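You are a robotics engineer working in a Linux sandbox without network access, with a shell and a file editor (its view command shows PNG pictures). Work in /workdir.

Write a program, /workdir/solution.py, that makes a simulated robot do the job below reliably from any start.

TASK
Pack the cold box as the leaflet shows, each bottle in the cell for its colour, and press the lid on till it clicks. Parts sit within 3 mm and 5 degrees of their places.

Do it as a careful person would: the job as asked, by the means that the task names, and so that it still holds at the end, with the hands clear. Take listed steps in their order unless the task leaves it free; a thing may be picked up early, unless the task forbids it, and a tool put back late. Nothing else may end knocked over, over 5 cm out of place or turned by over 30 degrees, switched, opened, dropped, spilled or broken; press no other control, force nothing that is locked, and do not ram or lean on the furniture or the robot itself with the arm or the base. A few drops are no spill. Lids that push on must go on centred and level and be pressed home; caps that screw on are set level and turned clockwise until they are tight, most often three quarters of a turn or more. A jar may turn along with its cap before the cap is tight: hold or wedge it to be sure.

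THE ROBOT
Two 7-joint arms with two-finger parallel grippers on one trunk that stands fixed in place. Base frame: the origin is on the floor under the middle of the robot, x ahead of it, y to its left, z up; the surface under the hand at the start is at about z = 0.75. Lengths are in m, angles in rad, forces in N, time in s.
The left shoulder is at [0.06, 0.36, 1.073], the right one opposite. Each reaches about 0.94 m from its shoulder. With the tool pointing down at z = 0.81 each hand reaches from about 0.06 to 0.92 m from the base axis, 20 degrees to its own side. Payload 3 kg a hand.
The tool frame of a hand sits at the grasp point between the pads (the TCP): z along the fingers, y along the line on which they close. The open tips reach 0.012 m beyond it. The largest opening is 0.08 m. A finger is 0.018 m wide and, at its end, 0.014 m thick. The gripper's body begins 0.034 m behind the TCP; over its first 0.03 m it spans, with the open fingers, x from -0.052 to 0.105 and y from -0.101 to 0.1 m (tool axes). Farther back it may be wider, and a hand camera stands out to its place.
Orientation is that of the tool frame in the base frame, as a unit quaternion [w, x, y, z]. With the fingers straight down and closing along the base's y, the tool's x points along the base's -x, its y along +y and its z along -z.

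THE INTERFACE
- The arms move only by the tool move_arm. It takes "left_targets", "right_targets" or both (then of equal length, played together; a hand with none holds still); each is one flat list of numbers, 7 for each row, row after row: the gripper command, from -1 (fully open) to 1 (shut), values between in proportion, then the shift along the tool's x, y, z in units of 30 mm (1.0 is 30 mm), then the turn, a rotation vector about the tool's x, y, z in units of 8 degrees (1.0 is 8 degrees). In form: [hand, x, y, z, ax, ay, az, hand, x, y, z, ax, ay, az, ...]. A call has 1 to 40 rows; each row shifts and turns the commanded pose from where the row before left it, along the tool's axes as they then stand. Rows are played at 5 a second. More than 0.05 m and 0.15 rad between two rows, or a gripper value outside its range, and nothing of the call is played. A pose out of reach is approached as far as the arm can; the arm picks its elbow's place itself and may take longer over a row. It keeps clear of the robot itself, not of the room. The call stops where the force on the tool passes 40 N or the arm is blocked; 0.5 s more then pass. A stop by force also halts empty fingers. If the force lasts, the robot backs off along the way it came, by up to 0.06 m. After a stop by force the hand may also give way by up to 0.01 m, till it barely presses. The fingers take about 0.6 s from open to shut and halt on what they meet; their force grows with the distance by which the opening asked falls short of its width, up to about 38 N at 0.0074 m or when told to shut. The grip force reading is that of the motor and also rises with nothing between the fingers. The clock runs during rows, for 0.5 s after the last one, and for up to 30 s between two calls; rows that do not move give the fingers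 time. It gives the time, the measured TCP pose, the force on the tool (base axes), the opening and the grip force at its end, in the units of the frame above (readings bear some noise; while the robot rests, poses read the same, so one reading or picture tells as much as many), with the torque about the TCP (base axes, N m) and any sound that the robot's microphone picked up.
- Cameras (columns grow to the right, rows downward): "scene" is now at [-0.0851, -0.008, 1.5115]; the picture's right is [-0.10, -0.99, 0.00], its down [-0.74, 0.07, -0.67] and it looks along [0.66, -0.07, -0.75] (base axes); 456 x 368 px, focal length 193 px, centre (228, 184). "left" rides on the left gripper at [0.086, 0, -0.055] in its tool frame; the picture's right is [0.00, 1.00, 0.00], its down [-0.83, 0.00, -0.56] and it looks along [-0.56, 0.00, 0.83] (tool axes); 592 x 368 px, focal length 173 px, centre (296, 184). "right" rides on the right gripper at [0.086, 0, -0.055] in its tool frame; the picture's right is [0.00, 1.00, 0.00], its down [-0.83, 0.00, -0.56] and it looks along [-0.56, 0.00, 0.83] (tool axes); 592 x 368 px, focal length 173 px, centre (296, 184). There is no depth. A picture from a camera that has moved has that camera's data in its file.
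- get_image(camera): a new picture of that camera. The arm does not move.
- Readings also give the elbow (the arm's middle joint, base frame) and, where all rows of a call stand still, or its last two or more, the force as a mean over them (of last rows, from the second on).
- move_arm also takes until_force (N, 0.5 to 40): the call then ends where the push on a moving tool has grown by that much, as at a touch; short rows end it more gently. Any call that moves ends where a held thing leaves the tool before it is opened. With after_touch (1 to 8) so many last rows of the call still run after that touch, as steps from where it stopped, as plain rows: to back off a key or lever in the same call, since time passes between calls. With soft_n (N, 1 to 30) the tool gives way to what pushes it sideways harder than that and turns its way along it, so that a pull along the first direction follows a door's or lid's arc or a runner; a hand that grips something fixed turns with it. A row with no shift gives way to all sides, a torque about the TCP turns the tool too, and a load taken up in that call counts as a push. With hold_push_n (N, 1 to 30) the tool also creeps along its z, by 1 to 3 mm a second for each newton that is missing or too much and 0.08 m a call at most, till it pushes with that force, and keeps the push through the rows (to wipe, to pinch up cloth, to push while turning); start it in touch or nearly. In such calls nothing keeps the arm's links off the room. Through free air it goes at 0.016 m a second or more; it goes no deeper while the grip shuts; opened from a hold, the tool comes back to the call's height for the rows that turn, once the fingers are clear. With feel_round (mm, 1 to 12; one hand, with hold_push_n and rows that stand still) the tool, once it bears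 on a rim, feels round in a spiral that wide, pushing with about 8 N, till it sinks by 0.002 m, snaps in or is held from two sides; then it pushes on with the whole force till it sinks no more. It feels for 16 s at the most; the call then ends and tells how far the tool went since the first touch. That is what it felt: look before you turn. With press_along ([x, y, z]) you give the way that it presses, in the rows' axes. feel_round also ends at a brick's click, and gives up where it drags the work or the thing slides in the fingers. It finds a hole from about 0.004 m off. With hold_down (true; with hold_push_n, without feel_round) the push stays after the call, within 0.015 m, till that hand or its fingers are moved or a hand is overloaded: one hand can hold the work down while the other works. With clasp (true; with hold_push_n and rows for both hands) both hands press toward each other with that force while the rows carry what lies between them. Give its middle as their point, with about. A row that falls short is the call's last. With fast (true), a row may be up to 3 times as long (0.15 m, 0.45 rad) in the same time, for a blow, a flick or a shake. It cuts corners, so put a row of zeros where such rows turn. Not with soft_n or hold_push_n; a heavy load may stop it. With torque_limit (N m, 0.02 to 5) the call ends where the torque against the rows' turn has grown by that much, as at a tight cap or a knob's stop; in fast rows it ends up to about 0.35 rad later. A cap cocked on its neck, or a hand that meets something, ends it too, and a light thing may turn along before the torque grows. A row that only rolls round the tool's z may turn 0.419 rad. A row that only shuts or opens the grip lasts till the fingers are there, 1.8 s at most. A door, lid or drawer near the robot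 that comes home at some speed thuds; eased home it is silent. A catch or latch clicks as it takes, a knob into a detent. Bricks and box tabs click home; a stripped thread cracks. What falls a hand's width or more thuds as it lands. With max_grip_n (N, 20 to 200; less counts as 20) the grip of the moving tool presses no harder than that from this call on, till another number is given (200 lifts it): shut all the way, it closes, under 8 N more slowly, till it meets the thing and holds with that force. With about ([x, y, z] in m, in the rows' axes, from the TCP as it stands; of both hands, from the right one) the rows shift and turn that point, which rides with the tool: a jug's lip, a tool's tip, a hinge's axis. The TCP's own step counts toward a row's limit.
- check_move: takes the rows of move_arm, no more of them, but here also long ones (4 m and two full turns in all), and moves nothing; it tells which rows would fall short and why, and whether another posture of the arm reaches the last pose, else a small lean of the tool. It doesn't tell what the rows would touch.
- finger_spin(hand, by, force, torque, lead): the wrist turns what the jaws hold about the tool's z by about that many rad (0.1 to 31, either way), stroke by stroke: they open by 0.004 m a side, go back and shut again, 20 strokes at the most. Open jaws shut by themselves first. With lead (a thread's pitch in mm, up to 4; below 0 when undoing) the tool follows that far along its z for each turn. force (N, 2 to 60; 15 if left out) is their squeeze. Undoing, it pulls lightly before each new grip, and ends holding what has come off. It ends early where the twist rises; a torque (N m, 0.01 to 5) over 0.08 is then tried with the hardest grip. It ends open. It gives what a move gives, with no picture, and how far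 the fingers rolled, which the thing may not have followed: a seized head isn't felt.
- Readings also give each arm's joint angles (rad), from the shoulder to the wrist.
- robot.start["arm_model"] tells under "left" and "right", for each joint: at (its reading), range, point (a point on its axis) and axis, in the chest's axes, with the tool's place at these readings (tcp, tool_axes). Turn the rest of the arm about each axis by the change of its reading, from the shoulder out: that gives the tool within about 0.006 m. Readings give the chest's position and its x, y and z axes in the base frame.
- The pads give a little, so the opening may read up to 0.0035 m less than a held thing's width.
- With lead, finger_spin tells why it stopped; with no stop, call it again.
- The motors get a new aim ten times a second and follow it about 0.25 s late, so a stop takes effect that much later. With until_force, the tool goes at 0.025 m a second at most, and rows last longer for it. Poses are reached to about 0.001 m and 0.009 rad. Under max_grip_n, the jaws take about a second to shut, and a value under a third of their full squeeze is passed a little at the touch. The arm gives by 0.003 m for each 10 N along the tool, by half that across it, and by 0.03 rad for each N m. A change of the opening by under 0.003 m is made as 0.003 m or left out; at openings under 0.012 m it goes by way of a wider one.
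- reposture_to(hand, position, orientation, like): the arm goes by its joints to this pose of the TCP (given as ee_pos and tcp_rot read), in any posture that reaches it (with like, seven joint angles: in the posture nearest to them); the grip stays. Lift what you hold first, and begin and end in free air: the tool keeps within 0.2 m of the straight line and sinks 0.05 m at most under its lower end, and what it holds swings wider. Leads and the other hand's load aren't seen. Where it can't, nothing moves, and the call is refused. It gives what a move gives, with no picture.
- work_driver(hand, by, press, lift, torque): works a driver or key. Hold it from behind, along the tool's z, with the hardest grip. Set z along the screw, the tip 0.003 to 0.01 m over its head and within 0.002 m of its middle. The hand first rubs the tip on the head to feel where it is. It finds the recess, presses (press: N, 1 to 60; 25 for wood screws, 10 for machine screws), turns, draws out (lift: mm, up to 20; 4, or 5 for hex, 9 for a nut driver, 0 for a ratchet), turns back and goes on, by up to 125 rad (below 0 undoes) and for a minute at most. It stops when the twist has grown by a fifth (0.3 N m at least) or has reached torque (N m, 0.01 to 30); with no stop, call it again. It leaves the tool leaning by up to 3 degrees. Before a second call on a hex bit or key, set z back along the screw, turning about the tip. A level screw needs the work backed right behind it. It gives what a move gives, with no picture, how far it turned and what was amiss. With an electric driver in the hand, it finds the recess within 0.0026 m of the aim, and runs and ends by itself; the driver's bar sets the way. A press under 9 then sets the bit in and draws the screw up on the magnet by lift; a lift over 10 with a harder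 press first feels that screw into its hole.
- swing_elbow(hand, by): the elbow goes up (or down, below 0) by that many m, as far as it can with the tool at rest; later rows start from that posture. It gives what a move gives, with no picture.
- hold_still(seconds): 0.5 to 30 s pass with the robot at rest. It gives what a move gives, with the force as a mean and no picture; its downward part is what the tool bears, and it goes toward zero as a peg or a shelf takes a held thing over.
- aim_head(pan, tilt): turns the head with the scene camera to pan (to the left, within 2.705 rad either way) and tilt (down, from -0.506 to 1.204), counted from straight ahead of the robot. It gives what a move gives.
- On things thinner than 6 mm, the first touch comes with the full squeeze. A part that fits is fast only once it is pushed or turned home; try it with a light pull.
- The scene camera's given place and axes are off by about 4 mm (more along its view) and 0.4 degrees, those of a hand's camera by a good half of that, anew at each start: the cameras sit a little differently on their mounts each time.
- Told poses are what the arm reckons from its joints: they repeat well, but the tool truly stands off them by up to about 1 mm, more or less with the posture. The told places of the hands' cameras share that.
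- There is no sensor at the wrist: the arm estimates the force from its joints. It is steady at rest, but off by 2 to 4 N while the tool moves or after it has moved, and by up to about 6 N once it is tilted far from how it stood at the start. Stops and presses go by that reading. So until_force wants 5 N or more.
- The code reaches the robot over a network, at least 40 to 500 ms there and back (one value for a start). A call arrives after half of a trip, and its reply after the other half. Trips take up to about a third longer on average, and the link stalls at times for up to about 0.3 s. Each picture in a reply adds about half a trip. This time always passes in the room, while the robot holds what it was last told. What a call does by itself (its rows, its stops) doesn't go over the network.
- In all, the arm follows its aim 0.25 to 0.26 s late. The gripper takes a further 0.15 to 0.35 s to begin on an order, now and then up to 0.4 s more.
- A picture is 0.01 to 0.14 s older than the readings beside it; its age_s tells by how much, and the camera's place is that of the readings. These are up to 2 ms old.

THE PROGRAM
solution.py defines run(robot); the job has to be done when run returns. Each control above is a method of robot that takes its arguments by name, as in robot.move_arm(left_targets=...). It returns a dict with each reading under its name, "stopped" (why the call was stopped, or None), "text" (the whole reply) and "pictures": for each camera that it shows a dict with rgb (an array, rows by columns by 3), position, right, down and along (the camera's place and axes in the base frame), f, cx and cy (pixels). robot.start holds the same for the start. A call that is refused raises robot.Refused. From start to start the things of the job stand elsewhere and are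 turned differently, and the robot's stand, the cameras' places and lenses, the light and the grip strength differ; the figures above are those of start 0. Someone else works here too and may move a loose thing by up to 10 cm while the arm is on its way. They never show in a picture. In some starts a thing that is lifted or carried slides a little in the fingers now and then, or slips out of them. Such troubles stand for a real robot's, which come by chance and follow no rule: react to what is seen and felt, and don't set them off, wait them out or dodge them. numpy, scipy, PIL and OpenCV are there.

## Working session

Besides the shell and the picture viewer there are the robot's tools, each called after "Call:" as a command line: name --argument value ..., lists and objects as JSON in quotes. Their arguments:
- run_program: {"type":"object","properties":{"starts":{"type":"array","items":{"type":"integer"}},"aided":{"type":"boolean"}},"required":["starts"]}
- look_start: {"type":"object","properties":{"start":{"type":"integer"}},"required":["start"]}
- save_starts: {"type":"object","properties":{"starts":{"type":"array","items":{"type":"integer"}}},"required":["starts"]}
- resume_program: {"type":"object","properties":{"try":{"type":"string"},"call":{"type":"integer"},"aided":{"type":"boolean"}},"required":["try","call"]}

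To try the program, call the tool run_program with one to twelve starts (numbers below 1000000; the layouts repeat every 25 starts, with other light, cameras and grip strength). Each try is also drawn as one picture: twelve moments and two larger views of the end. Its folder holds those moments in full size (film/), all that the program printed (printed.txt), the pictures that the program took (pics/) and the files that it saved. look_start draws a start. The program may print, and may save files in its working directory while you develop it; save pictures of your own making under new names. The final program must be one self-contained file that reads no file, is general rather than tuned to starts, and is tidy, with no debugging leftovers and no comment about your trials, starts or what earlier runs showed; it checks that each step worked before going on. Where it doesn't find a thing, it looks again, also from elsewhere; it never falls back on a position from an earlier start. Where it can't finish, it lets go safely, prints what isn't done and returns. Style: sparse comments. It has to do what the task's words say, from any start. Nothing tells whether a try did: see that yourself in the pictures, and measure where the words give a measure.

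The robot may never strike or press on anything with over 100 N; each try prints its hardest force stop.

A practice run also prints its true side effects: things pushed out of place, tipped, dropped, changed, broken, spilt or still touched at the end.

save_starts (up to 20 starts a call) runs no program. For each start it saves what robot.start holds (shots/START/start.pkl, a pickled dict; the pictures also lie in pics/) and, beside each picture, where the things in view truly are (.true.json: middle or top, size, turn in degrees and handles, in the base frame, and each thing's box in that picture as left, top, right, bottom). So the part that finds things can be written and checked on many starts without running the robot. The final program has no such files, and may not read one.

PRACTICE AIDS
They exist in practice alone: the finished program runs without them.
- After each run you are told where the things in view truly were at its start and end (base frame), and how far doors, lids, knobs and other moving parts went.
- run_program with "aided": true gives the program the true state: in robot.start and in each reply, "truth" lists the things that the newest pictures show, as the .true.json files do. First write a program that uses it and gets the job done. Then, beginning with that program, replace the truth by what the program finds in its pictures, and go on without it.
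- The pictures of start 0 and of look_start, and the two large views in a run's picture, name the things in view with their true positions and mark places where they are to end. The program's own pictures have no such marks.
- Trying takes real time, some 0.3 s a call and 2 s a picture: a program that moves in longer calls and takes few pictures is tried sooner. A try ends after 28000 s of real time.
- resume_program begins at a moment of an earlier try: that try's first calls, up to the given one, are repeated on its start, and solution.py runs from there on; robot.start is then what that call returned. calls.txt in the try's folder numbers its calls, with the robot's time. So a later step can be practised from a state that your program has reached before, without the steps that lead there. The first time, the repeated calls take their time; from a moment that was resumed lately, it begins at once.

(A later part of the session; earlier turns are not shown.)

```bash
cd /workdir/dev; cat p1_geo.py p2_arm.py
```

```text
"""Packs the cold box as its leaflet shows and presses the lid on.

Every part is a small 3-D model that is fitted to the pictures. The box frame has its origin under
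the middle of the box, x toward the logger's end and y away from the parts' holders.
"""
import itertools
import re

import cv2
import numpy as np
from scipy.spatial.transform import Rotation

UP = np.array([0.0, 0.0, 1.0])
DOWN = np.diag([-1.0, 1.0, -1.0])


class Trouble(Exception):
    """A step didn't work."""


# ---------------------------------------------------------------- geometry

def turn(vector):
    return Rotation.from_rotvec(vector).as_matrix()


def turn_of(matrix):
    return Rotation.from_matrix(matrix).as_rotvec()


def pose(position=(0, 0, 0), axes=None):
    T = np.eye(4)
    T[:3, 3] = position
    if axes is not None:
        T[:3, :3] = axes
    return T


def flat(x, y, z=0.0, yaw=0.0):
    c, s = np.cos(yaw), np.sin(yaw)
    return np.array([[c, -s, 0, x], [s, c, 0, y], [0, 0, 1, z], [0, 0, 0, 1.0]])


def twist(six):
    return pose(six[:3], turn(six[3:]))


def untwist(T):
    return np.r_[T[:3, 3], turn_of(T[:3, :3])]


def inv(T):
    return pose(-T[:3, 3] @ T[:3, :3], T[:3, :3].T)


def carry(T, points):
    return np.asarray(points, float) @ T[:3, :3].T + T[:3, 3]


def shifted(T, by):
    return pose(T[:3, 3] + by, T[:3, :3])


def raised(T, by):
    return shifted(T, by * UP)


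def unit(v):
    return v / (np.linalg.norm(v, axis=-1, keepdims=True) + 1e-12)


def wrap(angle):
    return (angle + np.pi) % (2 * np.pi) - np.pi


def yaw_of(T):
    return np.arctan2(T[..., 1, 0], T[..., 0, 0])


def tilt_of(T):
    return np.arccos(np.clip(T[2, 2], -1, 1))


def swing_to(axis):
    """The shortest turn that takes the upward direction to this axis, as a rotation vector."""
    normal = np.cross(UP, axis)
    return unit(normal) * np.arctan2(np.linalg.norm(normal, axis=-1, keepdims=True), axis[..., 2:])


def tool_axes(heading, pitch=0.0):
    """Fingers down, the camera looking toward heading; pitch swings the fingertips that way."""
    return turn([0, 0, heading]) @ turn([0, -pitch, 0]) @ DOWN


# ---------------------------------------------------------------- shapes

SIDES = 12


def block(x0, x1, y0, y1, z0, z1):
    """A convex solid is a set of planes, (normal, -offset) in each row."""
    (x0, x1), (y0, y1) = sorted((x0, x1)), sorted((y0, y1))
    planes = [(1, 0, 0, -x1), (-1, 0, 0, x0), (0, 1, 0, -y1), (0, -1, 0, y0), (0, 0, 1, -z1), (0, 0, -1, z0)]
    return np.array(planes + planes[:1] * (SIDES - 4), float)


def cone(r0, z0, r1, z1):
    a = np.arange(SIDES) * 2 * np.pi / SIDES
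    slope = (r1 - r0) / (z1 - z0)
    side = np.c_[np.cos(a), np.sin(a), np.full(SIDES, -slope), np.full(SIDES, slope * z0 - r0)]
    return np.vstack([side / np.hypot(1, slope), [(0, 0, 1, -z1), (0, 0, -1, z0)]])


def outline(hx, hy, z):
    c = [(-hx, -hy, z), (hx, -hy, z), (hx, hy, z), (-hx, hy, z)]
    return [(c[i], c[(i + 1) % 4]) for i in range(4)]


def posts(hx, hy, z0, z1):
    return [((x, y, z0), (x, y, z1)) for x in (-hx, hx) for y in (-hy, hy)]


def ring(x, y, z, r, start=0.0, end=2 * np.pi, n=24):
    a = np.linspace(start, end, n + 1)
    p = np.c_[x + 1.004 * r * np.cos(a), y + 1.004 * r * np.sin(a), np.full(n + 1, z)]
    return list(zip(p[:-1], p[1:]))


def skin(x0, x1, y0, y1, z0, z1, step):
    """Points all over the faces of a block."""
    axes = [np.linspace(a, b, int(np.ceil(abs(b - a) / step)) + 1) for a, b in ((x0, x1), (y0, y1), (z0, z1))]
    grid = np.stack(np.meshgrid(*axes, indexing='ij'), -1)
    inner = np.zeros(grid.shape[:3], bool)
    inner[1:-1, 1:-1, 1:-1] = True
    return grid[~inner]


class Shape:
    """Edges to be found in pictures, solids that hide and obstruct, and points on the surface."""

    greys = 1.0  # how much an edge in brightness counts beside one in colour
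    fewest = 1  # the least number of points that are sought on a line

    def __init__(self, lines, solids, hull, shrink=0.0004):
        self.lines = np.array(lines, float).reshape(-1, 2, 3)
        self.solids = np.array(solids)
        self.hull = np.array(hull, float)
        self.shrink = shrink
        self.height = self.hull[:, 2].max()
        self.middle = (self.hull.min(0) + self.hull.max(0)) / 2
        self.radius = np.linalg.norm(self.hull - self.middle, axis=1).max()

    def edges(self, eye):
        return self.lines

    def outward(self, points):
        """The way in which each edge point moves when the thing looks stouter than it is."""
        return np.sign(points) * (0, 1, 0)


class Round(Shape):
    """A body of revolution, given as (radius, height) pairs from the foot up."""

    def __init__(self, profile, creases):
        self.sections = [(*a, *b) for a, b in zip(profile, profile[1:]) if b[1] > a[1]]
        self.profile, self.creases = profile, creases
        a = np.arange(12) * np.pi / 6
        hull = [(r * np.cos(t), r * np.sin(t), z) for r0, z0, r1, z1 in self.sections for t in a
                for r, z in np.linspace((r0, z0), (r1, z1), int((z1 - z0) / 0.015) + 2)]
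        super().__init__([], [cone(*s) for s in self.sections], hull, shrink=0.0012)

    def edges(self, eye):
        away, toward = np.hypot(*eye[:2]) + 1e-9, np.arctan2(eye[1], eye[0])
        lines = []
        for r0, z0, r1, z1 in self.sections:
            k = (r0 + (r1 - r0) * (eye[2] - z0) / (z1 - z0)) / away
            if abs(k) < 1 and z1 - z0 > 0.005:
                for a in (toward + np.arccos(k), toward - np.arccos(k)):
                    lines.append([(r * np.cos(a), r * np.sin(a), z) for r, z in ((r0, z0), (r1, z1))])
        for r, z in self.creases:
            lines += ring(0, 0, z, r, n=24 if r > 0.01 else 12)
        return np.array(lines, float)

    def outward(self, points):
        return unit(points * (1, 1, 0))


FLOOR, RIB, SHOULDER, RIM = 0.016, 0.060, 0.074, 0.084
TABLE, BOARD_THICK = 0.75, 0.009
HOLE = (0.086, -0.0268)
SLOT_X = 0.0247
CELL_X, CELL_Y = 0.051, 0.026
POCKET_X = 0.107
LID_BODY, LID_TOP = 0.050, 0.071


def box_shape():
    lines = outline(0.134, 0.0665, SHOULDER) + outline(0.126, 0.0585, RIM) + outline(0.118, 0.0505, RIM)
    lines += posts(0.134, 0.0665, 0.015, SHOULDER) + ring(*HOLE, RIB, 0.0066, n=12)
    solids = [block(-0.134, 0.134, -0.0665, 0.0665, 0, FLOOR)]
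    for s in (1, -1):
        lines.append(((s * 0.0962, -0.0505, RIB), (s * 0.0962, 0.0505, RIB)))
        for t in (0.002, -0.002):
            lines += [((s * 0.076, t, RIB), (s * 0.076, np.sign(t) * 0.0505, RIB)),
                      ((s * 0.076, t, RIB), (s * 0.0837, t, RIB)), ((s * 0.076, t, RIB), (s * 0.076, t, FLOOR))]
        solids += [block(s * 0.118, s * 0.134, -0.0665, 0.0665, 0, SHOULDER),
                   block(s * 0.118, s * 0.126, -0.0585, 0.0585, 0, RIM),
                   block(-0.134, 0.134, s * 0.0505, s * 0.0665, 0, SHOULDER),
                   block(-0.126, 0.126, s * 0.0505, s * 0.0585, 0, RIM),
                   block(s * 0.076, s * 0.0962, -0.0505, 0.0505, 0, RIB)]
    return Shape(lines, solids, skin(-0.134, 0.134, -0.0665, 0.0665, 0, RIM, 0.02))


def card_shape(half, slots):
    t, h = 0.0015, 0.056
    ends = [-half] + [x + d for x in slots for d in (-0.0048, 0.0048)] + [half]
    lines = posts(half, t, 0.003, h) + [((x, -t, z), (x, t, z)) for x in (-half, half) for z in (0, h)]
    for y in (-t, t):
        lines += [((a, y, h), (b, y, h)) for a, b in zip(ends[::2], ends[1::2])]
        lines += [((x + d, y, 0.030), (x + d, y, 0.052)) for x in slots for d in (-0.0018, 0.0018)]
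        lines += [((s * 0.006, y, 0), (s * half, y, 0)) for s in (-1, 1)]
    return Shape(lines, [block(-half, half, -t, t, 0, h)], skin(-half, half, -t, t, 0, h, 0.015), 0.0002)


class Rounded(Shape):
    """A shape with a bar on it whose edges are rounded, so that only its silhouette is sharp."""

    def __init__(self, half, foot, rounding, lines=(), solids=(), hull=()):
        x, y, z = half
        span = (-x, x, -y, y, foot, foot + 2 * z)
        super().__init__(lines, [block(*span), *solids], [*skin(*span, 0.02), *hull],
                         np.array([[0.65 * rounding]] + [[0.0004]] * len(solids)))
        self.core, self.centre, self.rounding = np.array(half) - rounding, (0, 0, foot + z), rounding

    def edges(self, eye):
        lines, eye = list(self.lines), eye - self.centre
        for along in range(3):
            i, j = (along + 1) % 3, (along + 2) % 3
            for signs in itertools.product((1, -1), repeat=2):
                corner = self.core[[i, j]] * signs
                d = eye[[i, j]] - corner
                spread = np.arccos(min(1, self.rounding / np.linalg.norm(d)))
                for a in np.arctan2(d[1], d[0]) + np.array([spread, -spread]):
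                    normal = np.array([np.cos(a), np.sin(a)])
                    if (normal * signs >= 0).all():
                        line = np.zeros((2, 3))
                        line[:, [i, j]] = corner + self.rounding * normal
                        line[:, along] = -self.core[along], self.core[along]
                        lines.append(line + self.centre)
        return np.array(lines).reshape(-1, 2, 3)


def lid_shape():
    x, y = 0.1342, 0.0666
    span = (-x, x, -y, y, 0, LID_BODY)
    lines = outline(x, y, 0) + outline(x, y, LID_BODY) + posts(x, y, 0, LID_BODY)
    return Rounded((0.045, 0.013, 0.013), LID_BODY - 0.0042, 0.003, lines, [block(*span)], skin(*span, 0.025))


SLANT = pose((0, 0, 0.138), turn([np.radians(55), 0, 0]))


def leaflet_shape():
    x, y = 0.21, 0.162
    sheet, foot = block(-x, x, -y, y, -0.02, 0) @ inv(SLANT), block(-x, x, 0.0, 0.1, 0, 0.12)
    return Shape(carry(SLANT, outline(x, y, 0)), [sheet, foot], carry(SLANT, skin(-x, x, -y, y, -0.02, 0, 0.1)))


# Holders on the packing board: the part that stands in it, and its place in the box frame.
HOLDERS = [('long divider', -0.030, -0.124, 0), ('short divider', -0.095, -0.180, 0),
           ('short divider', 0.035, -0.180, 0), ('ice pack', 0.235, -0.147, np.pi / 2),
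           ('ice pack', 0.315, -0.147, np.pi / 2), ('logger', 0.145, -0.137, 0)]
HOLDER_SIZE = {'long divider': (0.062, 0.012, 0.015), 'short divider': (0.040, 0.012, 0.015),
               'ice pack': (0.040, 0.020, 0.015), 'logger': (0.016, 0.016, 0.025)}
BOARD_SPAN = (-0.39, 0.39, -0.21, 0.086)


def board_shape():
    solids = [block(*BOARD_SPAN, -0.02, 0), block(-0.9, 0.7, -0.25, 0.6, -0.1, -BOARD_THICK),
              block(-0.145, 0.145, -0.035, 0.035, -0.01, 0.012), block(-0.05, 0.05, -0.078, 0.078, -0.01, 0.012)]
    for name, x, y, yaw in HOLDERS:
        hx, hy, h = HOLDER_SIZE[name]
        solids.append(block(-hx, hx, -hy, hy, -0.01, h) @ inv(flat(x, y, 0, yaw)))
    return Shape([], solids, skin(-0.9, 0.7, -0.25, 0.6, -0.1, 0.025, 1.0))


def zone(*span):
    """A space to keep out of: that of the goods behind the board, or of a parked arm about its shoulder."""
    return Shape([], [block(*span)], skin(*span, 1.0))


SHAPES = {
    'box': box_shape(), 'board': board_shape(), 'leaflet': leaflet_shape(),
    'backdrop': zone(-0.45, 0.13, 0.147, 0.5, -0.01, 0.75), 'arm': zone(-0.2, 0.5, -0.15, 0.15, -0.4, 0.5),
    'lid': lid_shape(), 'long divider': card_shape(0.0827, (-SLOT_X, SLOT_X)),
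    'short divider': card_shape(0.0493, ()), 'ice pack': Rounded((0.049, 0.010, 0.043), 0, 0.005),
    'logger': Round([(0.0056, 0), (0.0056, 0.061), (0.0073, 0.064), (0.0073, 0.088)], [(0.0073, 0.0876)]),
    'bottle': Round([(0.0185, 0), (0.0212, 0.003), (0.0212, 0.060), (0.0147, 0.073), (0.0147, 0.092)],
                    [(0.0185, 0), (0.0213, 0.060), (0.0147, 0.0733), (0.0147, 0.092)]),
}
SHAPES['ice pack'].greys, SHAPES['ice pack'].fewest = 0.1, 12
SHAPES['bottle'].greys = SHAPES['logger'].greys = 0.3


class Thing:
    def __init__(self, kind, at, colour=None):
        self.kind, self.at, self.colour = kind, at, colour
        self.shape = SHAPES[kind]
        self.name = f'{colour} {kind}' if kind == 'bottle' else kind
        self.packed = self.restood = False

    def solids(self):
        return self.shape.solids @ inv(self.at)

    def middle(self):
        return carry(self.at, self.shape.middle)


def solid(things):
    return [t for t in things if t.kind != 'backdrop']


def gaps(points, things, radii=0.0):
    """How far each point stays from the things, up to 0.05; below zero where it enters them."""
    least = np.full(len(points), 0.05) + radii
    for thing in things:
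        near = np.linalg.norm(points - thing.middle(), axis=1) < thing.shape.radius + least
        if near.any():
            planes = thing.solids()
            least[near] = np.minimum(least[near], (planes[..., :3] @ points[near].T + planes[..., 3:]).max(1).min(0))
    return least - radii


def gap(points, things, radii=0.0):
    return gaps(points, things, radii).min()


def hidden(eye, points, solids, grown):
    """Which points a solid, grown by so much, hides from the eye."""
    start = solids[..., :3] @ eye + solids[..., 3] - grown
    rate = solids[..., :3] @ (points - eye).T
    rate[np.abs(rate) < 1e-12] = 1e-12
    t = -start[..., None] / rate
    enter, leave = np.where(rate < 0, t, 0).max(1), np.where(rate > 0, t, 1).min(1)
    return (np.maximum(enter, 0) < np.minimum(leave, 1)).any(0)


# ---------------------------------------------------------------- arms

EYE = pose((0.086, 0, -0.055), np.array([[0, 1, 0], [-0.8268, 0, -0.5624], [-0.5624, 0, 0.8268]]).T)
WIDE = 0.08
PARKED = 0.6
ROW_UNITS = np.repeat([0.03, np.radians(8)], 3)
PALM = np.vstack([skin(-0.021, 0.021, -0.101, 0.101, -0.050, -0.0345, 0.011),
                  skin(-0.032, 0.032, -0.104, 0.104, -0.125, -0.058, 0.023),
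                  skin(0.068, 0.105, -0.018, 0.018, -0.075, -0.036, 0.013),
                  skin(0.03, 0.07, -0.008, 0.008, -0.095, -0.062, 0.02)])
FINGER = np.array([(x, y, z) for z, w, y0, y1 in ((0.012, 0.009, 0.002, 0.014), (0.003, 0.009, 0, 0.015),
                                                  (-0.007, 0.0095, 0.002, 0.016), (-0.017, 0.0105, 0.008, 0.022),
                                                  (-0.027, 0.0105, 0.012, 0.027))
                   for x in (-w, 0, w) for y in (y0, (y0 + y1) / 2, y1)])


def hand_points(opening):
    finger = FINGER + (0, opening / 2, 0)
    return np.vstack([PALM, finger, finger * (1, -1, 1)])


def finger_solids(opening):
    w = opening / 2
    return np.array([block(-0.0105, 0.0105, s * (w + y0), s * (w + y1), z0, z1) for s in (1, -1)
                     for y0, y1, z0, z1 in ((0, 0.015, -0.012, 0.012), (0.005, 0.027, -0.04, -0.008))])


class Arm:
    def __init__(self, robot, side):
        self.robot, self.side = robot, side
        self.sign = 1 if side == 'left' else -1
        start = robot.start
        model = start['arm_model'][side]
        chest = pose(start['chest position'], np.array(start['chest axes'], float).T)
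        self.zero, self.range = np.array(model['at']), np.array(model['range'])
        self.points = carry(chest, model['point'])
        self.axes = unit(np.array(model['axis']) @ chest[:3, :3].T)
        self.tool = chest @ pose(model['tcp'], np.array(model['tool_axes']).T)
        self.shoulder = self.points[0]
        self.keep_out = Thing('arm', flat(*self.shoulder * (1, -1, 1), -PARKED * self.sign))
        self.shunned = []
        self.camera = Camera(side)
        self.heard = ''
        self.read(start)
        self.aim, self.samples = self.at, 1
        self.width = WIDE
        self.load = self.hold = self.origin = None
        self.parked = False

    def read(self, reply):
        w, x, y, z = reply[self.side + '_tcp_rot']
        self.at = pose(reply[self.side + '_ee_pos'], Rotation.from_quat([x, y, z, w]).as_matrix())
        self.joints = np.array(reply[self.side + '_joint angles'])
        self.force = np.array(reply[self.side + '_ft_force'])
        self.opening = reply[self.side + '_opening']
        self.reply = reply
        self.heard += str(reply.get('heard', ''))

    def chain(self, q):
        """Tool axes and place, joint points and joint axes for rows of joint angles."""
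        R, p = np.tile(np.eye(3), (len(q), 1, 1)), np.zeros((len(q), 3))
        points, axes = [], []
        for i in range(7):
            points.append(R @ self.points[i] + p)
            axes.append(R @ self.axes[i])
            R = R @ turn((q[:, i:i + 1] - self.zero[i]) * self.axes[i])
            p = points[-1] - R @ self.points[i]
        return R @ self.tool[:3, :3], R @ self.tool[:3, 3] + p, np.stack(points, 1), np.stack(axes, 1)

    def bearing(self, position):
        d = np.asarray(position) - self.shoulder
        return np.arctan2(d[..., 1], d[..., 0])

    def split(self, T):
        """The lean of tool poses, and their heading as the wrist gets there."""
        lean = swing_to(-T[..., :3, 2])
        centre = self.bearing(T[..., :3, 3]) + self.sign * self.range[6].mean()
        return lean, centre + wrap(yaw_of(turn(-lean) @ T[..., :3, :3] @ DOWN) - centre)

    def solve(self, poses):
        """Joint angles for tool poses with the elbow up, and how awkward each is (inf: out of reach)."""
        poses = np.array(poses)
        bearing = self.bearing(poses[:, :3, 3])
        q = np.tile([0, 0.5, 0, 1.7, 0, 0.95, 0.0], (len(poses), 1))
        q[:, 0] = -self.sign * bearing
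        q[:, 6] = self.sign * (self.split(poses)[1] - bearing)
        free = [0, 1, 3, 4, 5, 6]
        for _ in range(16):
            R, p, points, axes = self.chain(q)
            miss = np.c_[poses[:, :3, 3] - p, 0.3 * turn_of(poses[:, :3, :3] @ R.transpose(0, 2, 1))]
            J = np.concatenate([np.cross(axes, p[:, None] - points), 0.3 * axes], 2)[:, free]
            step = np.linalg.solve(J @ J.transpose(0, 2, 1) + 1e-4 * np.eye(6), J @ miss[..., None])[..., 0]
            q[:, free] += step / np.maximum(1, np.abs(step).max(1, keepdims=True) / 0.4)
            q[:, 3] = np.maximum(q[:, 3], 0.6)
        room = np.minimum(q - self.range[:, 0], self.range[:, 1] - q).min(1)
        cost = (4 * np.maximum(0, 1.1 - q[:, 3]) ** 2 + 6 * np.maximum(0, 0.5 - q[:, 5]) ** 2
                + 3 * np.maximum(0, 0.5 - room) ** 2 + 0.15 * q[:, 4] ** 2 + 0.03 * q[:, 6] ** 2)
        for T in self.shunned:
            cost += 3 * (np.abs(poses - T)[:, :3] * (1, 1, 1, 5) < 0.35).all((1, 2))
        cost[(np.linalg.norm(miss, axis=1) > 0.0005) | (room < 0.04) | (q[:, 5] < 0.15)] = np.inf
        return q, cost

    def links(self, q):
        """Balls that cover the forearm and the wrist, for rows of joint angles: middles and radii."""
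        _, tip, points, axes = self.chain(q)
        elbow, wrist, flange = points[:, 3], points[:, 5], points[:, 6]
        balls = [(elbow + t * (wrist - elbow), 0.065) for t in (0, 0.25, 0.5, 0.75)]
        balls += [(wrist + t * axes[:, 5], 0.055) for t in (-0.06, 0, 0.06)]
        balls += [(flange + t * unit(flange - tip), 0.05) for t in (0.035, 0.08, 0.13)]
        return np.vstack([b[0] for b in balls]), np.repeat([b[1] for b in balls], len(q))

    def is_contorted(self):
        """Whether the joints have strayed far from the posture that solve() reckons with."""
        q = self.solve([self.at])[0][0]
        planned, real = self.chain(np.array([q, self.joints]))[2][:, 3]
        return np.linalg.norm(planned - real) > 0.15 or np.abs(q - self.joints)[[2, 4]].max() > 1.3

    def straighten(self):
        x, y, z, w = Rotation.from_matrix(self.aim[:3, :3]).as_quat().tolist()
        try:
            self.read(self.robot.reposture_to(hand=self.side, position=self.aim[:3, 3].tolist(), orientation=[w, x, y, z],
                                              like=self.solve([self.aim])[0][0].tolist()))
        except self.robot.Refused:
            self.read(self.robot.swing_elbow(hand=self.side, by=0.3))
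        self.aim, self.samples = self.at, 1
        dev('STRAIGHTENED', self.side, self.joints * 10)  #DEV

    def between(self, A, B, step=0.04, angle=0.13):
        """Poses from A (left out) to B, turning the way round that the wrist allows."""
        (lean0, heading0), (lean1, heading1) = self.split(A), self.split(B)
        swept = np.linalg.norm(lean1 - lean0) + abs(heading1 - heading0)
        n = int(max(1, np.ceil(np.linalg.norm(B[:3, 3] - A[:3, 3]) / step), np.ceil(swept / angle)))
        return [pose(A[:3, 3] + t * (B[:3, 3] - A[:3, 3]),
                     turn(lean0 + t * (lean1 - lean0)) @ tool_axes(heading0 + t * (heading1 - heading0)))
                for t in np.arange(1, n + 1) / n]

    def play(self, poses, **options):
        """Leads the tool through the poses. Returns why it was stopped, or None."""
        grip = float(np.clip(1 - 2 * self.width / WIDE, -1, 1))
        for first in range(0, len(poses), 40):
            way = [self.aim, *poses[first:first + 40]]
            steps = [untwist(inv(A) @ B) / ROW_UNITS for A, B in zip(way, way[1:])]
            rows = [float(v) for step in steps for v in (grip, *step)]
            self.read(self.robot.move_arm(**{self.side + '_targets': rows}, **options))
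            stopped = self.reply['stopped'] or ('out of reach' if 'out of reach' in self.reply['text'] else None)
            self.track(way, stopped or '', free=not options)
            if stopped or self.short_of(way[-1], 0.02):
                return stopped or 'fell short'
        return None

    def track(self, way, stopped, free):
        """Keeps account of the commanded pose, about which the measured one scatters."""
        row = re.search(r"row (\d+).*on the row's line", stopped)
        off = untwist(inv(way[-1]) @ self.at)
        if row:
            A, B = way[int(row[1]) - 1:][:2]
            line = B[:3, 3] - A[:3, 3]
            share = np.clip(line @ (self.at[:3, 3] - A[:3, 3]) / (line @ line + 1e-12), 0, 1)
            self.aim, self.samples = A @ twist(share * untwist(inv(A) @ B)), 2
        elif stopped or np.linalg.norm(off[:3]) > 0.006:
            self.aim, self.samples = self.at, 1
        elif not free or np.allclose(way[0], way[-1]):
            self.aim = way[-1]
        else:
            dev_off(self, way[-1], off)  #DEV
            self.samples = min(self.samples + 1, 6)
            self.aim = way[-1] @ twist(off / self.samples)

    def move(self, *goals, step=0.04, **options):
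        poses = [self.aim]
        for goal in goals:
            poses += poses[1:][-1:] + self.between(poses[-1], goal, step)
        return self.play(poses[1:], **options)

    def short_of(self, T, slack=0.006):
        off = untwist(inv(T) @ self.at)
        return np.linalg.norm(off[:3]) > slack or np.linalg.norm(off[3:]) > 6 * slack

    def jaws(self, width):
        self.width = width
        self.play([self.aim] * 3)

    def rest(self):
        self.read(self.robot.hold_still(seconds=0.5))
```

```bash
cd /workdir/dev; cat p3_see.py p4_move.py
```

```text
# ---------------------------------------------------------------- pictures

class Camera:
    """What has been learnt of a camera: how it sits on its mount, and its colour cast."""

    def __init__(self, name):
        self.name = name
        self.mount = np.eye(4)
        self.gains = np.ones(3, np.float32)
        self.known = False


MOUNT_SPREAD = [0.002, 0.002, 0.0045, 0.004, 0.004, 0.004]
STOUTNESS = 0.0005


def ramp(value, low, high):
    return np.clip((value - low) / (high - low), 0, 1)


# Middle and half-width of the hue, and the least saturation.
HUES = {'pink': (338, 17, 0.36), 'green': (122, 26, 0.36), 'yellow': (45, 10, 0.70), 'blue': (208, 16, 0.50),
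        'orange': (17, 10, 0.68), 'wood': (35, 13, 0.28)}
FLAVOURS = ('pink', 'green', 'yellow')


class View:
    def __init__(self, picture, camera, opening=None):
        axes = np.array([picture['right'], picture['down'], picture['along']], float).T
        self.told = pose(picture['position'], Rotation.from_matrix(axes).as_matrix())
        self.camera, self.opening = camera, opening
        self.f, self.centre = picture['f'], np.array([picture['cx'], picture['cy']])
        self.rgb = cv2.GaussianBlur(np.asarray(picture['rgb'])[..., :3].astype(np.float32), (0, 0), 0.5)
        self.size = np.array(self.rgb.shape[1::-1])
        self.tool = None if opening is None else self.told @ inv(EYE)
        self.usable = np.ones(self.rgb.shape[:2], np.float32)
        if opening is not None:
            self.usable[int(self.centre[1] + 0.76 * self.f):] = 0
            for side in (1, -1):
                for part in (FINGER[:, 2] > -0.01, FINGER[:, 2] < 0):
                    points = np.vstack([FINGER[part], FINGER[part] - (0, 0, 0.008)]) + (0, opening / 2, 0)
                    pixels = self.pixels(carry(inv(EYE), points * (1, side, 1)))
                    cv2.fillConvexPoly(self.usable, cv2.convexHull(pixels.round().astype(np.int32)), 0)
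            self.usable = cv2.erode(self.usable, np.ones((13, 13)))
        self.usable[:3] = self.usable[-3:] = self.usable[:, :3] = self.usable[:, -3:] = 0

    @property
    def eye(self):
        return self.told @ self.camera.mount

    def pixels(self, local):
        ahead = local[..., 2:] > 0.02
        return np.where(ahead, self.centre + self.f * local[..., :2] / np.maximum(local[..., 2:], 0.02), -99.0)

    def project(self, points):
        return self.pixels(carry(inv(self.eye), points))

    @staticmethod
    def sample(image, pixels, method=cv2.INTER_LINEAR):
        spots = (pixels.reshape(-1, 2) - 0.5).astype(np.float32)
        count = len(spots)
        spots = np.vstack([spots, np.zeros((-count % 512 + 512, 2), np.float32)]).reshape(-1, 512, 2)
        values = cv2.remap(image, spots, None, method).reshape(-1, *image.shape[2:])
        return values[:count].reshape(pixels.shape[:-1] + image.shape[2:])

    def colours(self, pale=1.0):
        """For each colour a picture that runs from 0 to 1 where that colour shows."""
        hue, saturation, value = cv2.split(cv2.cvtColor(self.rgb * self.camera.gains / 255, cv2.COLOR_RGB2HSV))
        lit = ramp(value, 0.05, 0.12) * self.usable
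        maps = {name: lit * ramp(saturation / pale, least - 0.08, least + 0.04)
                * ramp(np.abs((hue - middle + 180) % 360 - 180), width + 3, width - 3)
                for name, (middle, width, least) in HUES.items()}
        maps['wood'] *= 1 - maps['yellow']
        maps['white'] = self.usable * ramp(saturation, 0.3, 0.2) * ramp(value, 0.25, 0.4)
        return maps

    def slopes(self, pixels, normals, reach, greys=1.0):
        """How fast the picture changes along each normal, in half pixels to just beyond reach; and the peaks."""
        steps = np.arange(-reach - 1.5, reach + 1.51, 0.5)
        across = pixels[:, None] + steps[:, None] * normals[:, None]
        along = normals[:, None, ::-1] * (1, -1)
        profile = sum(self.sample(self.rgb, across + k * along, cv2.INTER_CUBIC) for k in (-1.3, 0, 1.3)) / 3
        profile = (2 - greys) * (profile - (1 - greys) * profile.mean(2, keepdims=True))
        slope = np.linalg.norm(profile[:, 2:] - profile[:, :-2], axis=2)
        return slope, (slope[:, 1:-1] >= slope[:, :-2]) & (slope[:, 1:-1] > slope[:, 2:])

    def find_edges(self, pixels, normals, reach, greys=1.0):
        """The offset along each normal to the likeliest edge within reach, and that edge's strength."""
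        slope, peak = self.slopes(pixels, normals, reach, greys)
        steps = np.arange(-reach - 0.5, reach + 0.51, 0.5)
        merit = peak * np.sqrt(slope[:, 1:-1]) * np.exp(-0.5 * (steps / (0.7 * reach)) ** 2)
        row, best = np.arange(len(pixels)), merit.argmax(1)
        a, b, c = slope[row, best], slope[row, best + 1], slope[row, best + 2]
        return steps[best] + 0.25 * (a - c) / np.minimum(a - 2 * b + c, -1e-6), b * (merit.max(1) > 0)


def visible_edges(view, eye, shape, at, others):
    """Points on the shape's edges that the view shows, with their pixels and normals."""
    local = inv(eye) @ at
    seen_from = inv(local)[:3, 3]
    lines = shape.edges(seen_from)
    span = np.linalg.norm(lines[:, 1] - lines[:, 0], axis=1)
    spacing = max(0.002, 3 * np.linalg.norm(seen_from - shape.middle) / view.f)
    counts = np.maximum(np.where(span > 0.008, shape.fewest, 1), span / spacing).astype(int)
    lines = np.repeat(lines, counts, axis=0)
    share = np.concatenate([(np.arange(n) + 0.5) / n for n in counts] + [np.zeros(0)])[:, None]
    points = lines[:, 0] + share * (lines[:, 1] - lines[:, 0])
    pixels = view.pixels(carry(local, points))
    along = view.pixels(carry(local, points + 1e-4 * unit(lines[:, 1] - lines[:, 0]))) - pixels
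    keep = (view.sample(view.usable, pixels) > 0.99) & (np.linalg.norm(along, axis=1) > 1e-3)
    keep[keep] = ~hidden(seen_from, points[keep], shape.solids, -shape.shrink)
    for other in others:
        if keep.any():
            grown = -0.001 if other.kind in ('board', 'leaflet') else 0.0012
            keep[keep] = ~hidden(eye[:3, 3], carry(at, points[keep]), other.solids(), grown)
    return points[keep], pixels[keep], unit(along[keep])[:, ::-1] * (1, -1)


def worth(strength):
    return 0.6 * ramp(strength, 2.5, 7) + 0.4 * ramp(strength, 7, 25)


def best_shift(edges, effects):
    """A search over the unknowns, counted in their spreads, for the values that put most points on edges.

    Each row of edges marks the edges along one point's normal; effects tell how the unknowns move it.
    """
    random = np.random.default_rng(0)
    _, sizes, ways = np.linalg.svd(effects / np.sqrt(len(effects)), full_matrices=False)
    ways, sizes = ways[sizes > 0.15], sizes[sizes > 0.15]
    moves = (2 * ways @ effects.T).astype(np.float32)
    rows, last = np.arange(len(edges)) * edges.shape[1], edges.shape[1] - 1
    trials = random.normal(size=(3000, len(ways))) * random.uniform(0.3, 1.3, (3000, 1))
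    for blur, kept in ((1.5, 40), (1.2, 24), (1.0, 12), (0.8, 6), (0.7, 3), (0.6, 1)):
        table = np.zeros_like(edges)
        for k in range(-int(5 * blur), int(5 * blur) + 1):
            np.maximum(table, np.roll(edges, k, 1) * np.exp(-0.5 * (k / 2 / blur) ** 2), out=table)
        table[:, [0, -1]] = 0
        spots = np.clip(trials.astype(np.float32) @ moves + last / 2 + 0.5, 0, last).astype(int)
        scores = table.ravel()[rows + spots].sum(1) - 0.7 * (trials ** 2).sum(1)
        best = trials[np.argsort(-scores)[:kept]]
        steps = random.normal(size=(1200 // kept, *best.shape)) * np.minimum(0.5, 0.5 * blur / sizes)
        trials = np.vstack([best, *(best + steps)])
    return best[0] @ ways


class Fit:
    """Fits a shape's pose to the edges in some views, from a guess and its spread (in the shape's axes).

    Given the pose as each view alone shows it (apart), it also fits the mount of the views' camera.
    """

    def __init__(self, shape, guess, spread, views, others=(), jitter=0.0003, apart=None, pivot=None):
        self.shape, self.guess, self.views, self.apart = shape, guess, views, apart
        self.pivot = shape.middle if pivot is None else pivot
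        self.others = solid(others)
        sigma = [*spread, *(MOUNT_SPREAD if apart else [0] * 6)]
        for view in views:
            known = view.camera.known or apart
            sigma += [jitter] * 3 + [2 * jitter] * 3 if known else MOUNT_SPREAD
        sigma = np.array(sigma + [0 if shape is SHAPES['box'] else STOUTNESS]) + 1e-7
        self.x = np.zeros(len(sigma))
        if apart:
            self.x[12:-1] = np.concatenate([untwist(inv(v.told) @ guess @ inv(T) @ v.eye) for v, T in zip(views, apart)])
        else:
            self.search(sigma)
        for reach in (2.5, 2, 1.5, 1.5):
            H, g, hits = np.diag(sigma ** -2), -self.x / sigma ** 2, dict.fromkeys(views, np.zeros((2, 0)))
            for view, pixels, normals, J in self.samples():
                offset, strength = view.find_edges(pixels, normals, reach, self.shape.greys)
                weight = ramp(strength, 2, 14) / (1 + (offset / (0.3 * reach)) ** 2) / 0.6 ** 2
                H += J.T @ (J * weight[:, None])
                g += J.T @ (weight * offset)
                hits[view] = np.array([ramp(strength, 2.5, 6), worth(strength)]) * ramp(np.abs(offset), 1.0, 0.6)
            self.x += np.linalg.solve(H, g)
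        self.at, self.moved, self.mount = self.placed(), self.x[:6], twist(self.x[6:12])
        self.doubt = np.sqrt(np.diag(np.linalg.inv(H)))[:6]
        self.matches = [found.sum() / (len(found) + 5) for found, _ in hits.values()]
        hits = np.hstack([np.zeros((2, 0)), *hits.values()])
        self.count = hits.shape[1]
        self.match = hits[0].sum() / (self.count + 5)
        self.merit = hits[1].sum() - 0.3 * self.count - 0.5 * np.sum((self.moved / sigma[:6]) ** 2)

    def placed(self):
        centre = pose(self.pivot)
        return self.guess @ centre @ twist(self.x[:6]) @ inv(centre)

    def samples(self):
        """For each view: edge pixels, their normals, and how the unknowns move them along these."""
        at = self.placed()
        for k, view in enumerate(self.views):
            own = slice(12 + 6 * k, 18 + 6 * k)
            eye = (view.told if self.apart else view.eye) @ twist(self.x[6:12] + self.x[own])
            points, pixels, normals = visible_edges(view, eye, self.shape, at, self.others)
            if len(points) > 3:
                local = inv(eye) @ at
                seen = carry(local, points)
                a = np.c_[normals, -(normals * seen[:, :2]).sum(1) / seen[:, 2]] * view.f / seen[:, 2:]
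                J = np.zeros((len(points), len(self.x)))
                J[:, :3] = a @ (inv(eye) @ self.guess)[:3, :3]
                J[:, 3:6] = np.cross(points - self.pivot, a @ local[:3, :3])
                J[:, 6:12] = J[:, own] = -np.c_[a, np.cross(seen, a)]
                J[:, -1] = (a @ local[:3, :3] * self.shape.outward(points)).sum(1)
                yield view, pixels + self.x[-1] * J[:, -1:] * normals, normals, J

    def search(self, sigma):
        samples = list(self.samples())
        if samples:
            effects = np.vstack([J for *_, J in samples]) * sigma
            reach = int(np.clip(3 * np.percentile(np.linalg.norm(effects, axis=1), 80), 4, 30))
            slopes = [view.slopes(pixels, normals, reach, self.shape.greys) for view, pixels, normals, _ in samples]
            edges = np.vstack([peak * worth(slope[:, 1:-1]) for slope, peak in slopes])
            thin = len(edges) // 300 + 1
            self.x += sigma * best_shift(edges[::thin], effects[::thin])


def best_fit(shape, guesses, spread, views, others=(), **options):
    return max((Fit(shape, guess, spread, views, others, **options) for guess in guesses), key=lambda f: f.merit)


class Plane:
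    """A level grid of cells, for finding things by their look from above."""

    def __init__(self, frame, x0, x1, y0, y1, cell):
        self.frame, self.cell = frame, cell
        self.x, self.y = np.meshgrid(np.arange(x0, x1, cell), np.arange(y0, y1, cell))

    def points(self, z):
        return carry(self.frame, np.stack([self.x, self.y, np.full_like(self.x, z)], -1))

    def match(self, layer, spots, yaw):
        """For each cell, the layer's mean over the spots when they are turned by yaw and put there."""
        cells = np.round(np.asarray(spots)[:, :2] @ turn([0, 0, yaw])[:2, :2].T / self.cell).astype(int)
        half = np.abs(cells).max(0)
        kernel = np.zeros(2 * half[::-1] + 1, np.float32)
        np.add.at(kernel, (cells[:, 1] + half[1], cells[:, 0] + half[0]), 1 / len(cells))
        return cv2.filter2D(layer.astype(np.float32), -1, kernel, borderType=cv2.BORDER_CONSTANT)

    def peaks(self, scores, yaws, z, count, apart):
        """The best poses in a stack of scores, one layer for each yaw."""
        scores, found = np.array(scores), []
        for _ in range(count):
            k, i, j = np.unravel_index(scores.argmax(), scores.shape)
            found.append((scores[k, i, j], self.frame @ flat(self.x[i, j], self.y[i, j], z, yaws[k])))
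            near = np.hypot(self.x - self.x[i, j], self.y - self.y[i, j]) < apart
            for m in np.flatnonzero(np.abs(wrap(np.array(yaws) - yaws[k])) < 0.15):
                scores[m][near] = -9
        return found


def patch(x0, x1, y0, y1, step=0.01):
    return np.array(list(itertools.product(np.arange(x0, x1 + 1e-6, step), np.arange(y0, y1 + 1e-6, step))))


def find_board(views, table):
    """Likely places of the box, from the colours of the packing board and of what stands on it."""
    plane = Plane(np.eye(4), -0.2, 1.5, -1.2, 1.4, 0.008)
    maps = [view.colours() for view in views]

    def layer(colour, z):
        pixels = [view.project(plane.points(table + BOARD_THICK + z)) for view in views]
        shows = sum(View.sample(m[colour], p) for m, p in zip(maps, pixels))
        return shows / (sum(View.sample(v.usable, p) for v, p in zip(views, pixels)) + 0.5)

    x0, x1, y0, y1 = BOARD_SPAN
    packs = [(x, y + d) for name, x, y, _ in HOLDERS if name == 'ice pack' for d in np.linspace(-0.04, 0.04, 9)]
    beyond = np.vstack([patch(x0, x1, y0 - 0.035, y0 - 0.015), patch(x1 + 0.015, x1 + 0.06, y0, y1)])
    wood, blue, white = layer('wood', 0), layer('blue', 0.075) + layer('blue', 0.045), layer('white', 0.075)
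    terms = [(wood, patch(x0 + 0.1, x1 - 0.01, y0 + 0.01, -0.08), 1.0), (wood, beyond, -1.0), (blue, packs, 0.5),
             (blue, np.array(packs) + (0, 0.11), -0.25), (layer('orange', 0.075), [HOLDERS[-1][1:3]], 0.2),
             (white - layer('wood', 0.075), patch(-0.125, 0.125, -0.06, 0.06), 0.7)]
    yaws = np.radians(np.arange(-180, 1, 2.5))
    scores = [sum(w * plane.match(image, spots, yaw) for image, spots, w in terms) for yaw in yaws]
    return plane.peaks(scores, yaws, table + BOARD_THICK, 3, 0.03)


# ---------------------------------------------------------------- getting about

SIGHT = np.arccos(EYE[2, 2])


def clearance(poses, points, things):
    return gap(np.vstack([carry(T, points) for T in poses]), things)


def arm_clearance(arm, poses, things):
    """How far the forearm and wrist stay from the things; -1 where a pose is out of reach."""
    q, cost = arm.solve(poses)
    if not np.isfinite(cost).all():
        return -1
    middles, radii = arm.links(q)
    return gap(middles, things + [arm.keep_out], radii)


def find_route(arm, start, goal, points, things):
    """Stops that lead the hand, given as points with its load, to the goal: above loose things where it can."""
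    ends = [(T[:3, 3], arm_clearance(arm, [T], things)) for T in (start, goal)]
    marginal = [place for place, room in ends if room == -1]
    end_rooms = [(T, clearance([T], points, things) - 0.001) for T in (start, goal)]
    arm_room = min([0.02] + [room - 0.003 for _, room in ends if room > -1])

    def room_due(T):
        """Close by an end, and straight over it, the hand may be as near to things as it is there."""
        return min(0.02, *(room + max(0, np.abs(T - end)[:2].max() - 0.01) / 3 for end, room in end_rooms))

    def lifted(T, level):
        return raised(T, max(0, TABLE + level - carry(T, points)[:, 2].min()))

    def eased(T, by):
        out = (T[:3, 3] - arm.shoulder) * (1, 1, 0)
        return shifted(T, unit(out) * np.clip(0.48 - np.linalg.norm(out), -by, by))

    routes = [(-1 if np.allclose(start[:2], goal[:2], atol=0.02) else 6, [goal])]
    for by, level in itertools.product((0, 0.08, 0.2), (0.075, 0.115, 0.15, 0.2, 0.27, 0.34)):
        a, b = lifted(start, level), lifted(goal, level)
        a2, b2, cost = eased(a, by), eased(b, by), 5 * by + (3 * level if level > 0.1 else 3)
        routes.append((cost, [a, a2, b2, b, goal]))
        routes.append((cost + 0.5, [a, a2, pose(a2[:3, 3], b[:3, :3]), b2, b, goal]))
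        routes.append((cost + 0.6, [a, a2, pose(b2[:3, 3], a[:3, :3]), b2, b, goal]))
        if by:
            routes += [(cost + 1, [a, a2, b2, goal]), (cost + 1.1, [a2, b2, b, goal]), (cost + 2, [a2, b2, goal])]
    best = (np.inf, None)
    for cost, route in sorted(routes, key=lambda r: r[0]):
        if cost >= best[0]:
            break
        stops = [b for a, b in zip([start] + route, route) if not np.allclose(a, b, atol=1e-3)] or [goal]
        poses = [T for a, b in zip([start] + stops, stops) for T in arm.between(a, b, 0.02)]
        inner = [T for T in poses[::-2] if all(np.linalg.norm(T[:3, 3] - place) > 0.04 for place in marginal)]
        spare = arm_clearance(arm, inner, things) if inner else arm_room
        if spare >= min(arm_room, 0.004):
            rooms = gaps(np.vstack([carry(T, points) for T in poses]), things).reshape(len(poses), -1).min(1)
            due = np.array([room_due(T) for T in poses])
            cost += 200 * max(0, *(due - rooms)) + 100 * max(0, arm_room - spare)
            if (rooms >= np.minimum(due, 0.006)).all() and cost < best[0]:
                best = (cost, stops)
    return best[1]


def viewpoints(arm, target, distance, heading, slant):
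    """Tool poses whose camera sees the target about so, the best first. Slant is counted from above."""
    poses, costs = [], []
    for aside, steeper, farther, under in itertools.product(
            (0, 0.3, -0.3, 0.6, -0.6, 1.0, -1.0, 1.5, -1.5), (0, 0.2, -0.2, -0.45), (1, 1.2, 1.5), (0, 0.2, 0.4)):
        angle = slant - steeper
        sight = turn([0, 0, heading + aside]) @ (np.sin(angle), 0, -np.cos(angle))
        pitch = angle - SIGHT + under
        axes = tool_axes(heading + aside, pitch)
        poses.append(pose(target - distance * farther * sight - axes @ EYE[:3, 3], axes))
        costs.append((aside / 0.6) ** 2 + (steeper / 0.3) ** 2 + ((farther - 1) / 0.25) ** 2 + (pitch / 0.5) ** 2
                     + (under / 0.6) ** 2)
    costs = np.array(costs) + arm.solve(poses)[1]
    return [poses[k] for k in np.argsort(costs) if np.isfinite(costs[k])]


# ---------------------------------------------------------------- choosing grips

class Grips:
    """How a kind of part may be taken: its width there, and the TCP's offsets and heights with their costs.

    Settling is how far it shifts and pitches in the closing fingers. Taken at a skew, it swings into line with them.
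    Where the fingers come from the side, they may stay back a little.
    """

    def __init__(self, width, offsets, heights, leans, spins=2, drops=(0,), gape=0.007, give=0.004, settling=(0, 0),
                 skews=(0,), backs=()):
        self.width, self.drops, self.gape, self.settling = width, drops, gape, settling
        self.least, self.skews = max(width - give, 0.4 * width), np.radians(skews)
        self.spins = [flat(0, 0, 0, 2 * np.pi * k / spins) for k in range(spins)]
        self.styles = [(pose((side * x, 0, z), tool_axes(0, np.radians(way * lean))) @ pose((0, 0, -back)),
                        x_cost + z_cost + min((lean / 35) ** 2, lean / 30) + (back / 0.007) ** 2)
                       for x, x_cost in offsets for side in ((1, -1) if x else (1,)) for z, z_cost in heights
                       for lean in leans for way in ((1, -1) if lean else (1,))
                       for back in ((0, *backs) if lean > 30 else (0,))]

    def holds(self, opening):
        return self.least < opening < self.width + 0.003


GRIPS = {
    'long divider': Grips(0.003, [(0, 0), (0.045, 1.5)], [(0.052, 0), (0.055, 0.3), (0.058, 1.0)],
                          (0, 8, 16, 24), drops=(0.028,)),
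    'short divider': Grips(0.003, [(0, 0), (0.018, 0.8), (0.027, 1.2)], [(0.052, 0), (0.055, 0.3), (0.058, 1.0)],
                           (0, 10, 20, 30), drops=(0.019,)),
    'ice pack': Grips(0.020, [(0, 0), (0.018, 0.4), (0.03, 1.0)], [(0.0795, 0), (0.082, 0.2)],
                      (0, 10, 20, 30, 40), drops=(0, 0.003, 0.006), settling=(0.0012, 0.025)),
    'logger': Grips(0.0146, [(0, 0), (0.003, 0.1)], [(0.082, 0), (0.085, 0.2)], (0, 12, 24, 36), 24,
                    drops=(0, 0.004, 0.008), settling=(0.0005, 0.008)),
    'bottle': Grips(0.0294, [(0, 0)], [(0.0865, 0)], (0, 12, 24, 36, 45, 54, 63, 72, 81, 90), 24,
                    drops=(0, 0.004), gape=0.009, settling=(0.0015, 0.03), backs=(0.004, 0.007)),
    'lid': Grips(0.0252, [(0, 0), (0.015, 0.3), (0.028, 1.0)], [(0.0655, 0), (0.068, 0.2)], (0, 10, 20, 30, 40, 48),
                 gape=0.018, give=0.015, settling=(0.001, 0.012), skews=(0, 18, -18, 34, -34)),
}
LET_GO = 0.0035
HOVER = 0.055


class Plan:
    """One carry: the arm, the tool's pose on the part, the part's spin at the pick, and where it is to go."""

    def __init__(self, thing, arm, style, spin, target, drop, cost):
        self.thing, self.arm, self.style, self.spin = thing, arm, style, spin
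        self.target, self.drop, self.cost = target, drop, cost
        self.hold = None

    def grasp(self):
        return self.thing.at @ self.spin @ self.style

    def face(self, grasp):
        """Keeps the hand's heading as in this grasp, after a round thing was measured anew."""
        if isinstance(self.thing.shape, Round):
            self.spin = flat(0, 0, 0, yaw_of(inv(self.thing.at) @ grasp @ inv(self.style)))


def plan_carry(thing, targets, arms, things, limit=np.inf):
    """The easiest way to take the thing to one of the targets, given as (pose, cost); or None."""
    grips = GRIPS[thing.kind]
    others = [t for t in things if t is not thing]
    wide, narrow = hand_points(grips.width + 2 * grips.gape), hand_points(grips.width + 2 * LET_GO)
    styles = np.array([s for s, _ in grips.styles])
    spins = np.array(grips.spins)
    places = np.array([T @ spin for T, _ in targets for spin in spins])
    place_costs = np.repeat([c for _, c in targets], len(spins))

    def reach(arm, poses):
        costs = np.full(poses.shape[:2], np.inf)
        upright = poses[..., 2, 2] < 0.05
        if upright.any():
            costs[upright] = arm.solve(poses[upright])[1]
        return costs

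    def easiest(arm, poses, costs, points, among, least, drops, rise):
        best = (np.inf, None, 0)
        for k in np.argsort(costs):
            if costs[k] >= best[0]:
                break
            for drop in drops:
                T = raised(poses[k], drop)
                room = clearance([T], points, among)
                if room > least:
                    room = min(room, clearance([raised(T, h) for h in (0.012, 0.03, 0.06)], points, among))
                cost = costs[k] + 70 * (drop - drops[0]) + 100 * max(0, 0.006 - room)
                if room > least and cost < best[0]:
                    room = arm_clearance(arm, [T, raised(T, rise)], among)
                    cost += 100 * max(0, 0.015 - room) + (arm_clearance(arm, [raised(T, 0.1)], []) < 0)
                    if room > -0.008 and cost < best[0]:
                        best = (cost, k, drop)
        return best

    def swings_freely(spin):
        return gap(carry(thing.at @ spin, thing.shape.hull), [t for t in others if t.kind != 'board']) > 0.006

    turns = np.array([[spin @ pose(style[:3, 3]) @ flat(0, 0, 0, skew) @ pose(-style[:3, 3])
                       for skew in grips.skews for spin in spins] for style in styles])
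    skews = np.repeat(np.abs(grips.skews), len(spins))
    picks, puts = thing.at @ turns @ styles[:, None], places[None] @ styles[:, None]
    options = []
    for arm in arms:
        pick_costs = reach(arm, picks) + 4 * skews
        usable = np.isfinite(pick_costs).any(1)
        put_costs = np.full(puts.shape[:2], np.inf)
        put_costs[usable] = reach(arm, puts[usable]) + place_costs
        options += [(cost + pick_costs[i].min() + put_costs[i].min(), i, arm, pick_costs[i], put_costs[i])
                    for i, (_, cost) in enumerate(grips.styles)]
    plan = None
    for bound, i, arm, pick_costs, put_costs in sorted(options, key=lambda o: o[0]):
        if bound >= limit:
            break
        pick_costs[[k for k in np.flatnonzero(skews) if pick_costs[k] < limit and not swings_freely(turns[i, k])]] = np.inf
        pick_cost, j, _ = easiest(arm, picks[i], pick_costs, wide, things, 0.002, (0,), HOVER)
        if j is not None:
            put_cost, k, drop = easiest(arm, puts[i], put_costs, narrow, others, 0.0012, grips.drops, 0.085)
            cost = grips.styles[i][1] + pick_cost + put_cost
            if cost < limit:
                plan, limit = Plan(thing, arm, styles[i], turns[i, j], places[k], drop, cost), cost
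    return plan
```

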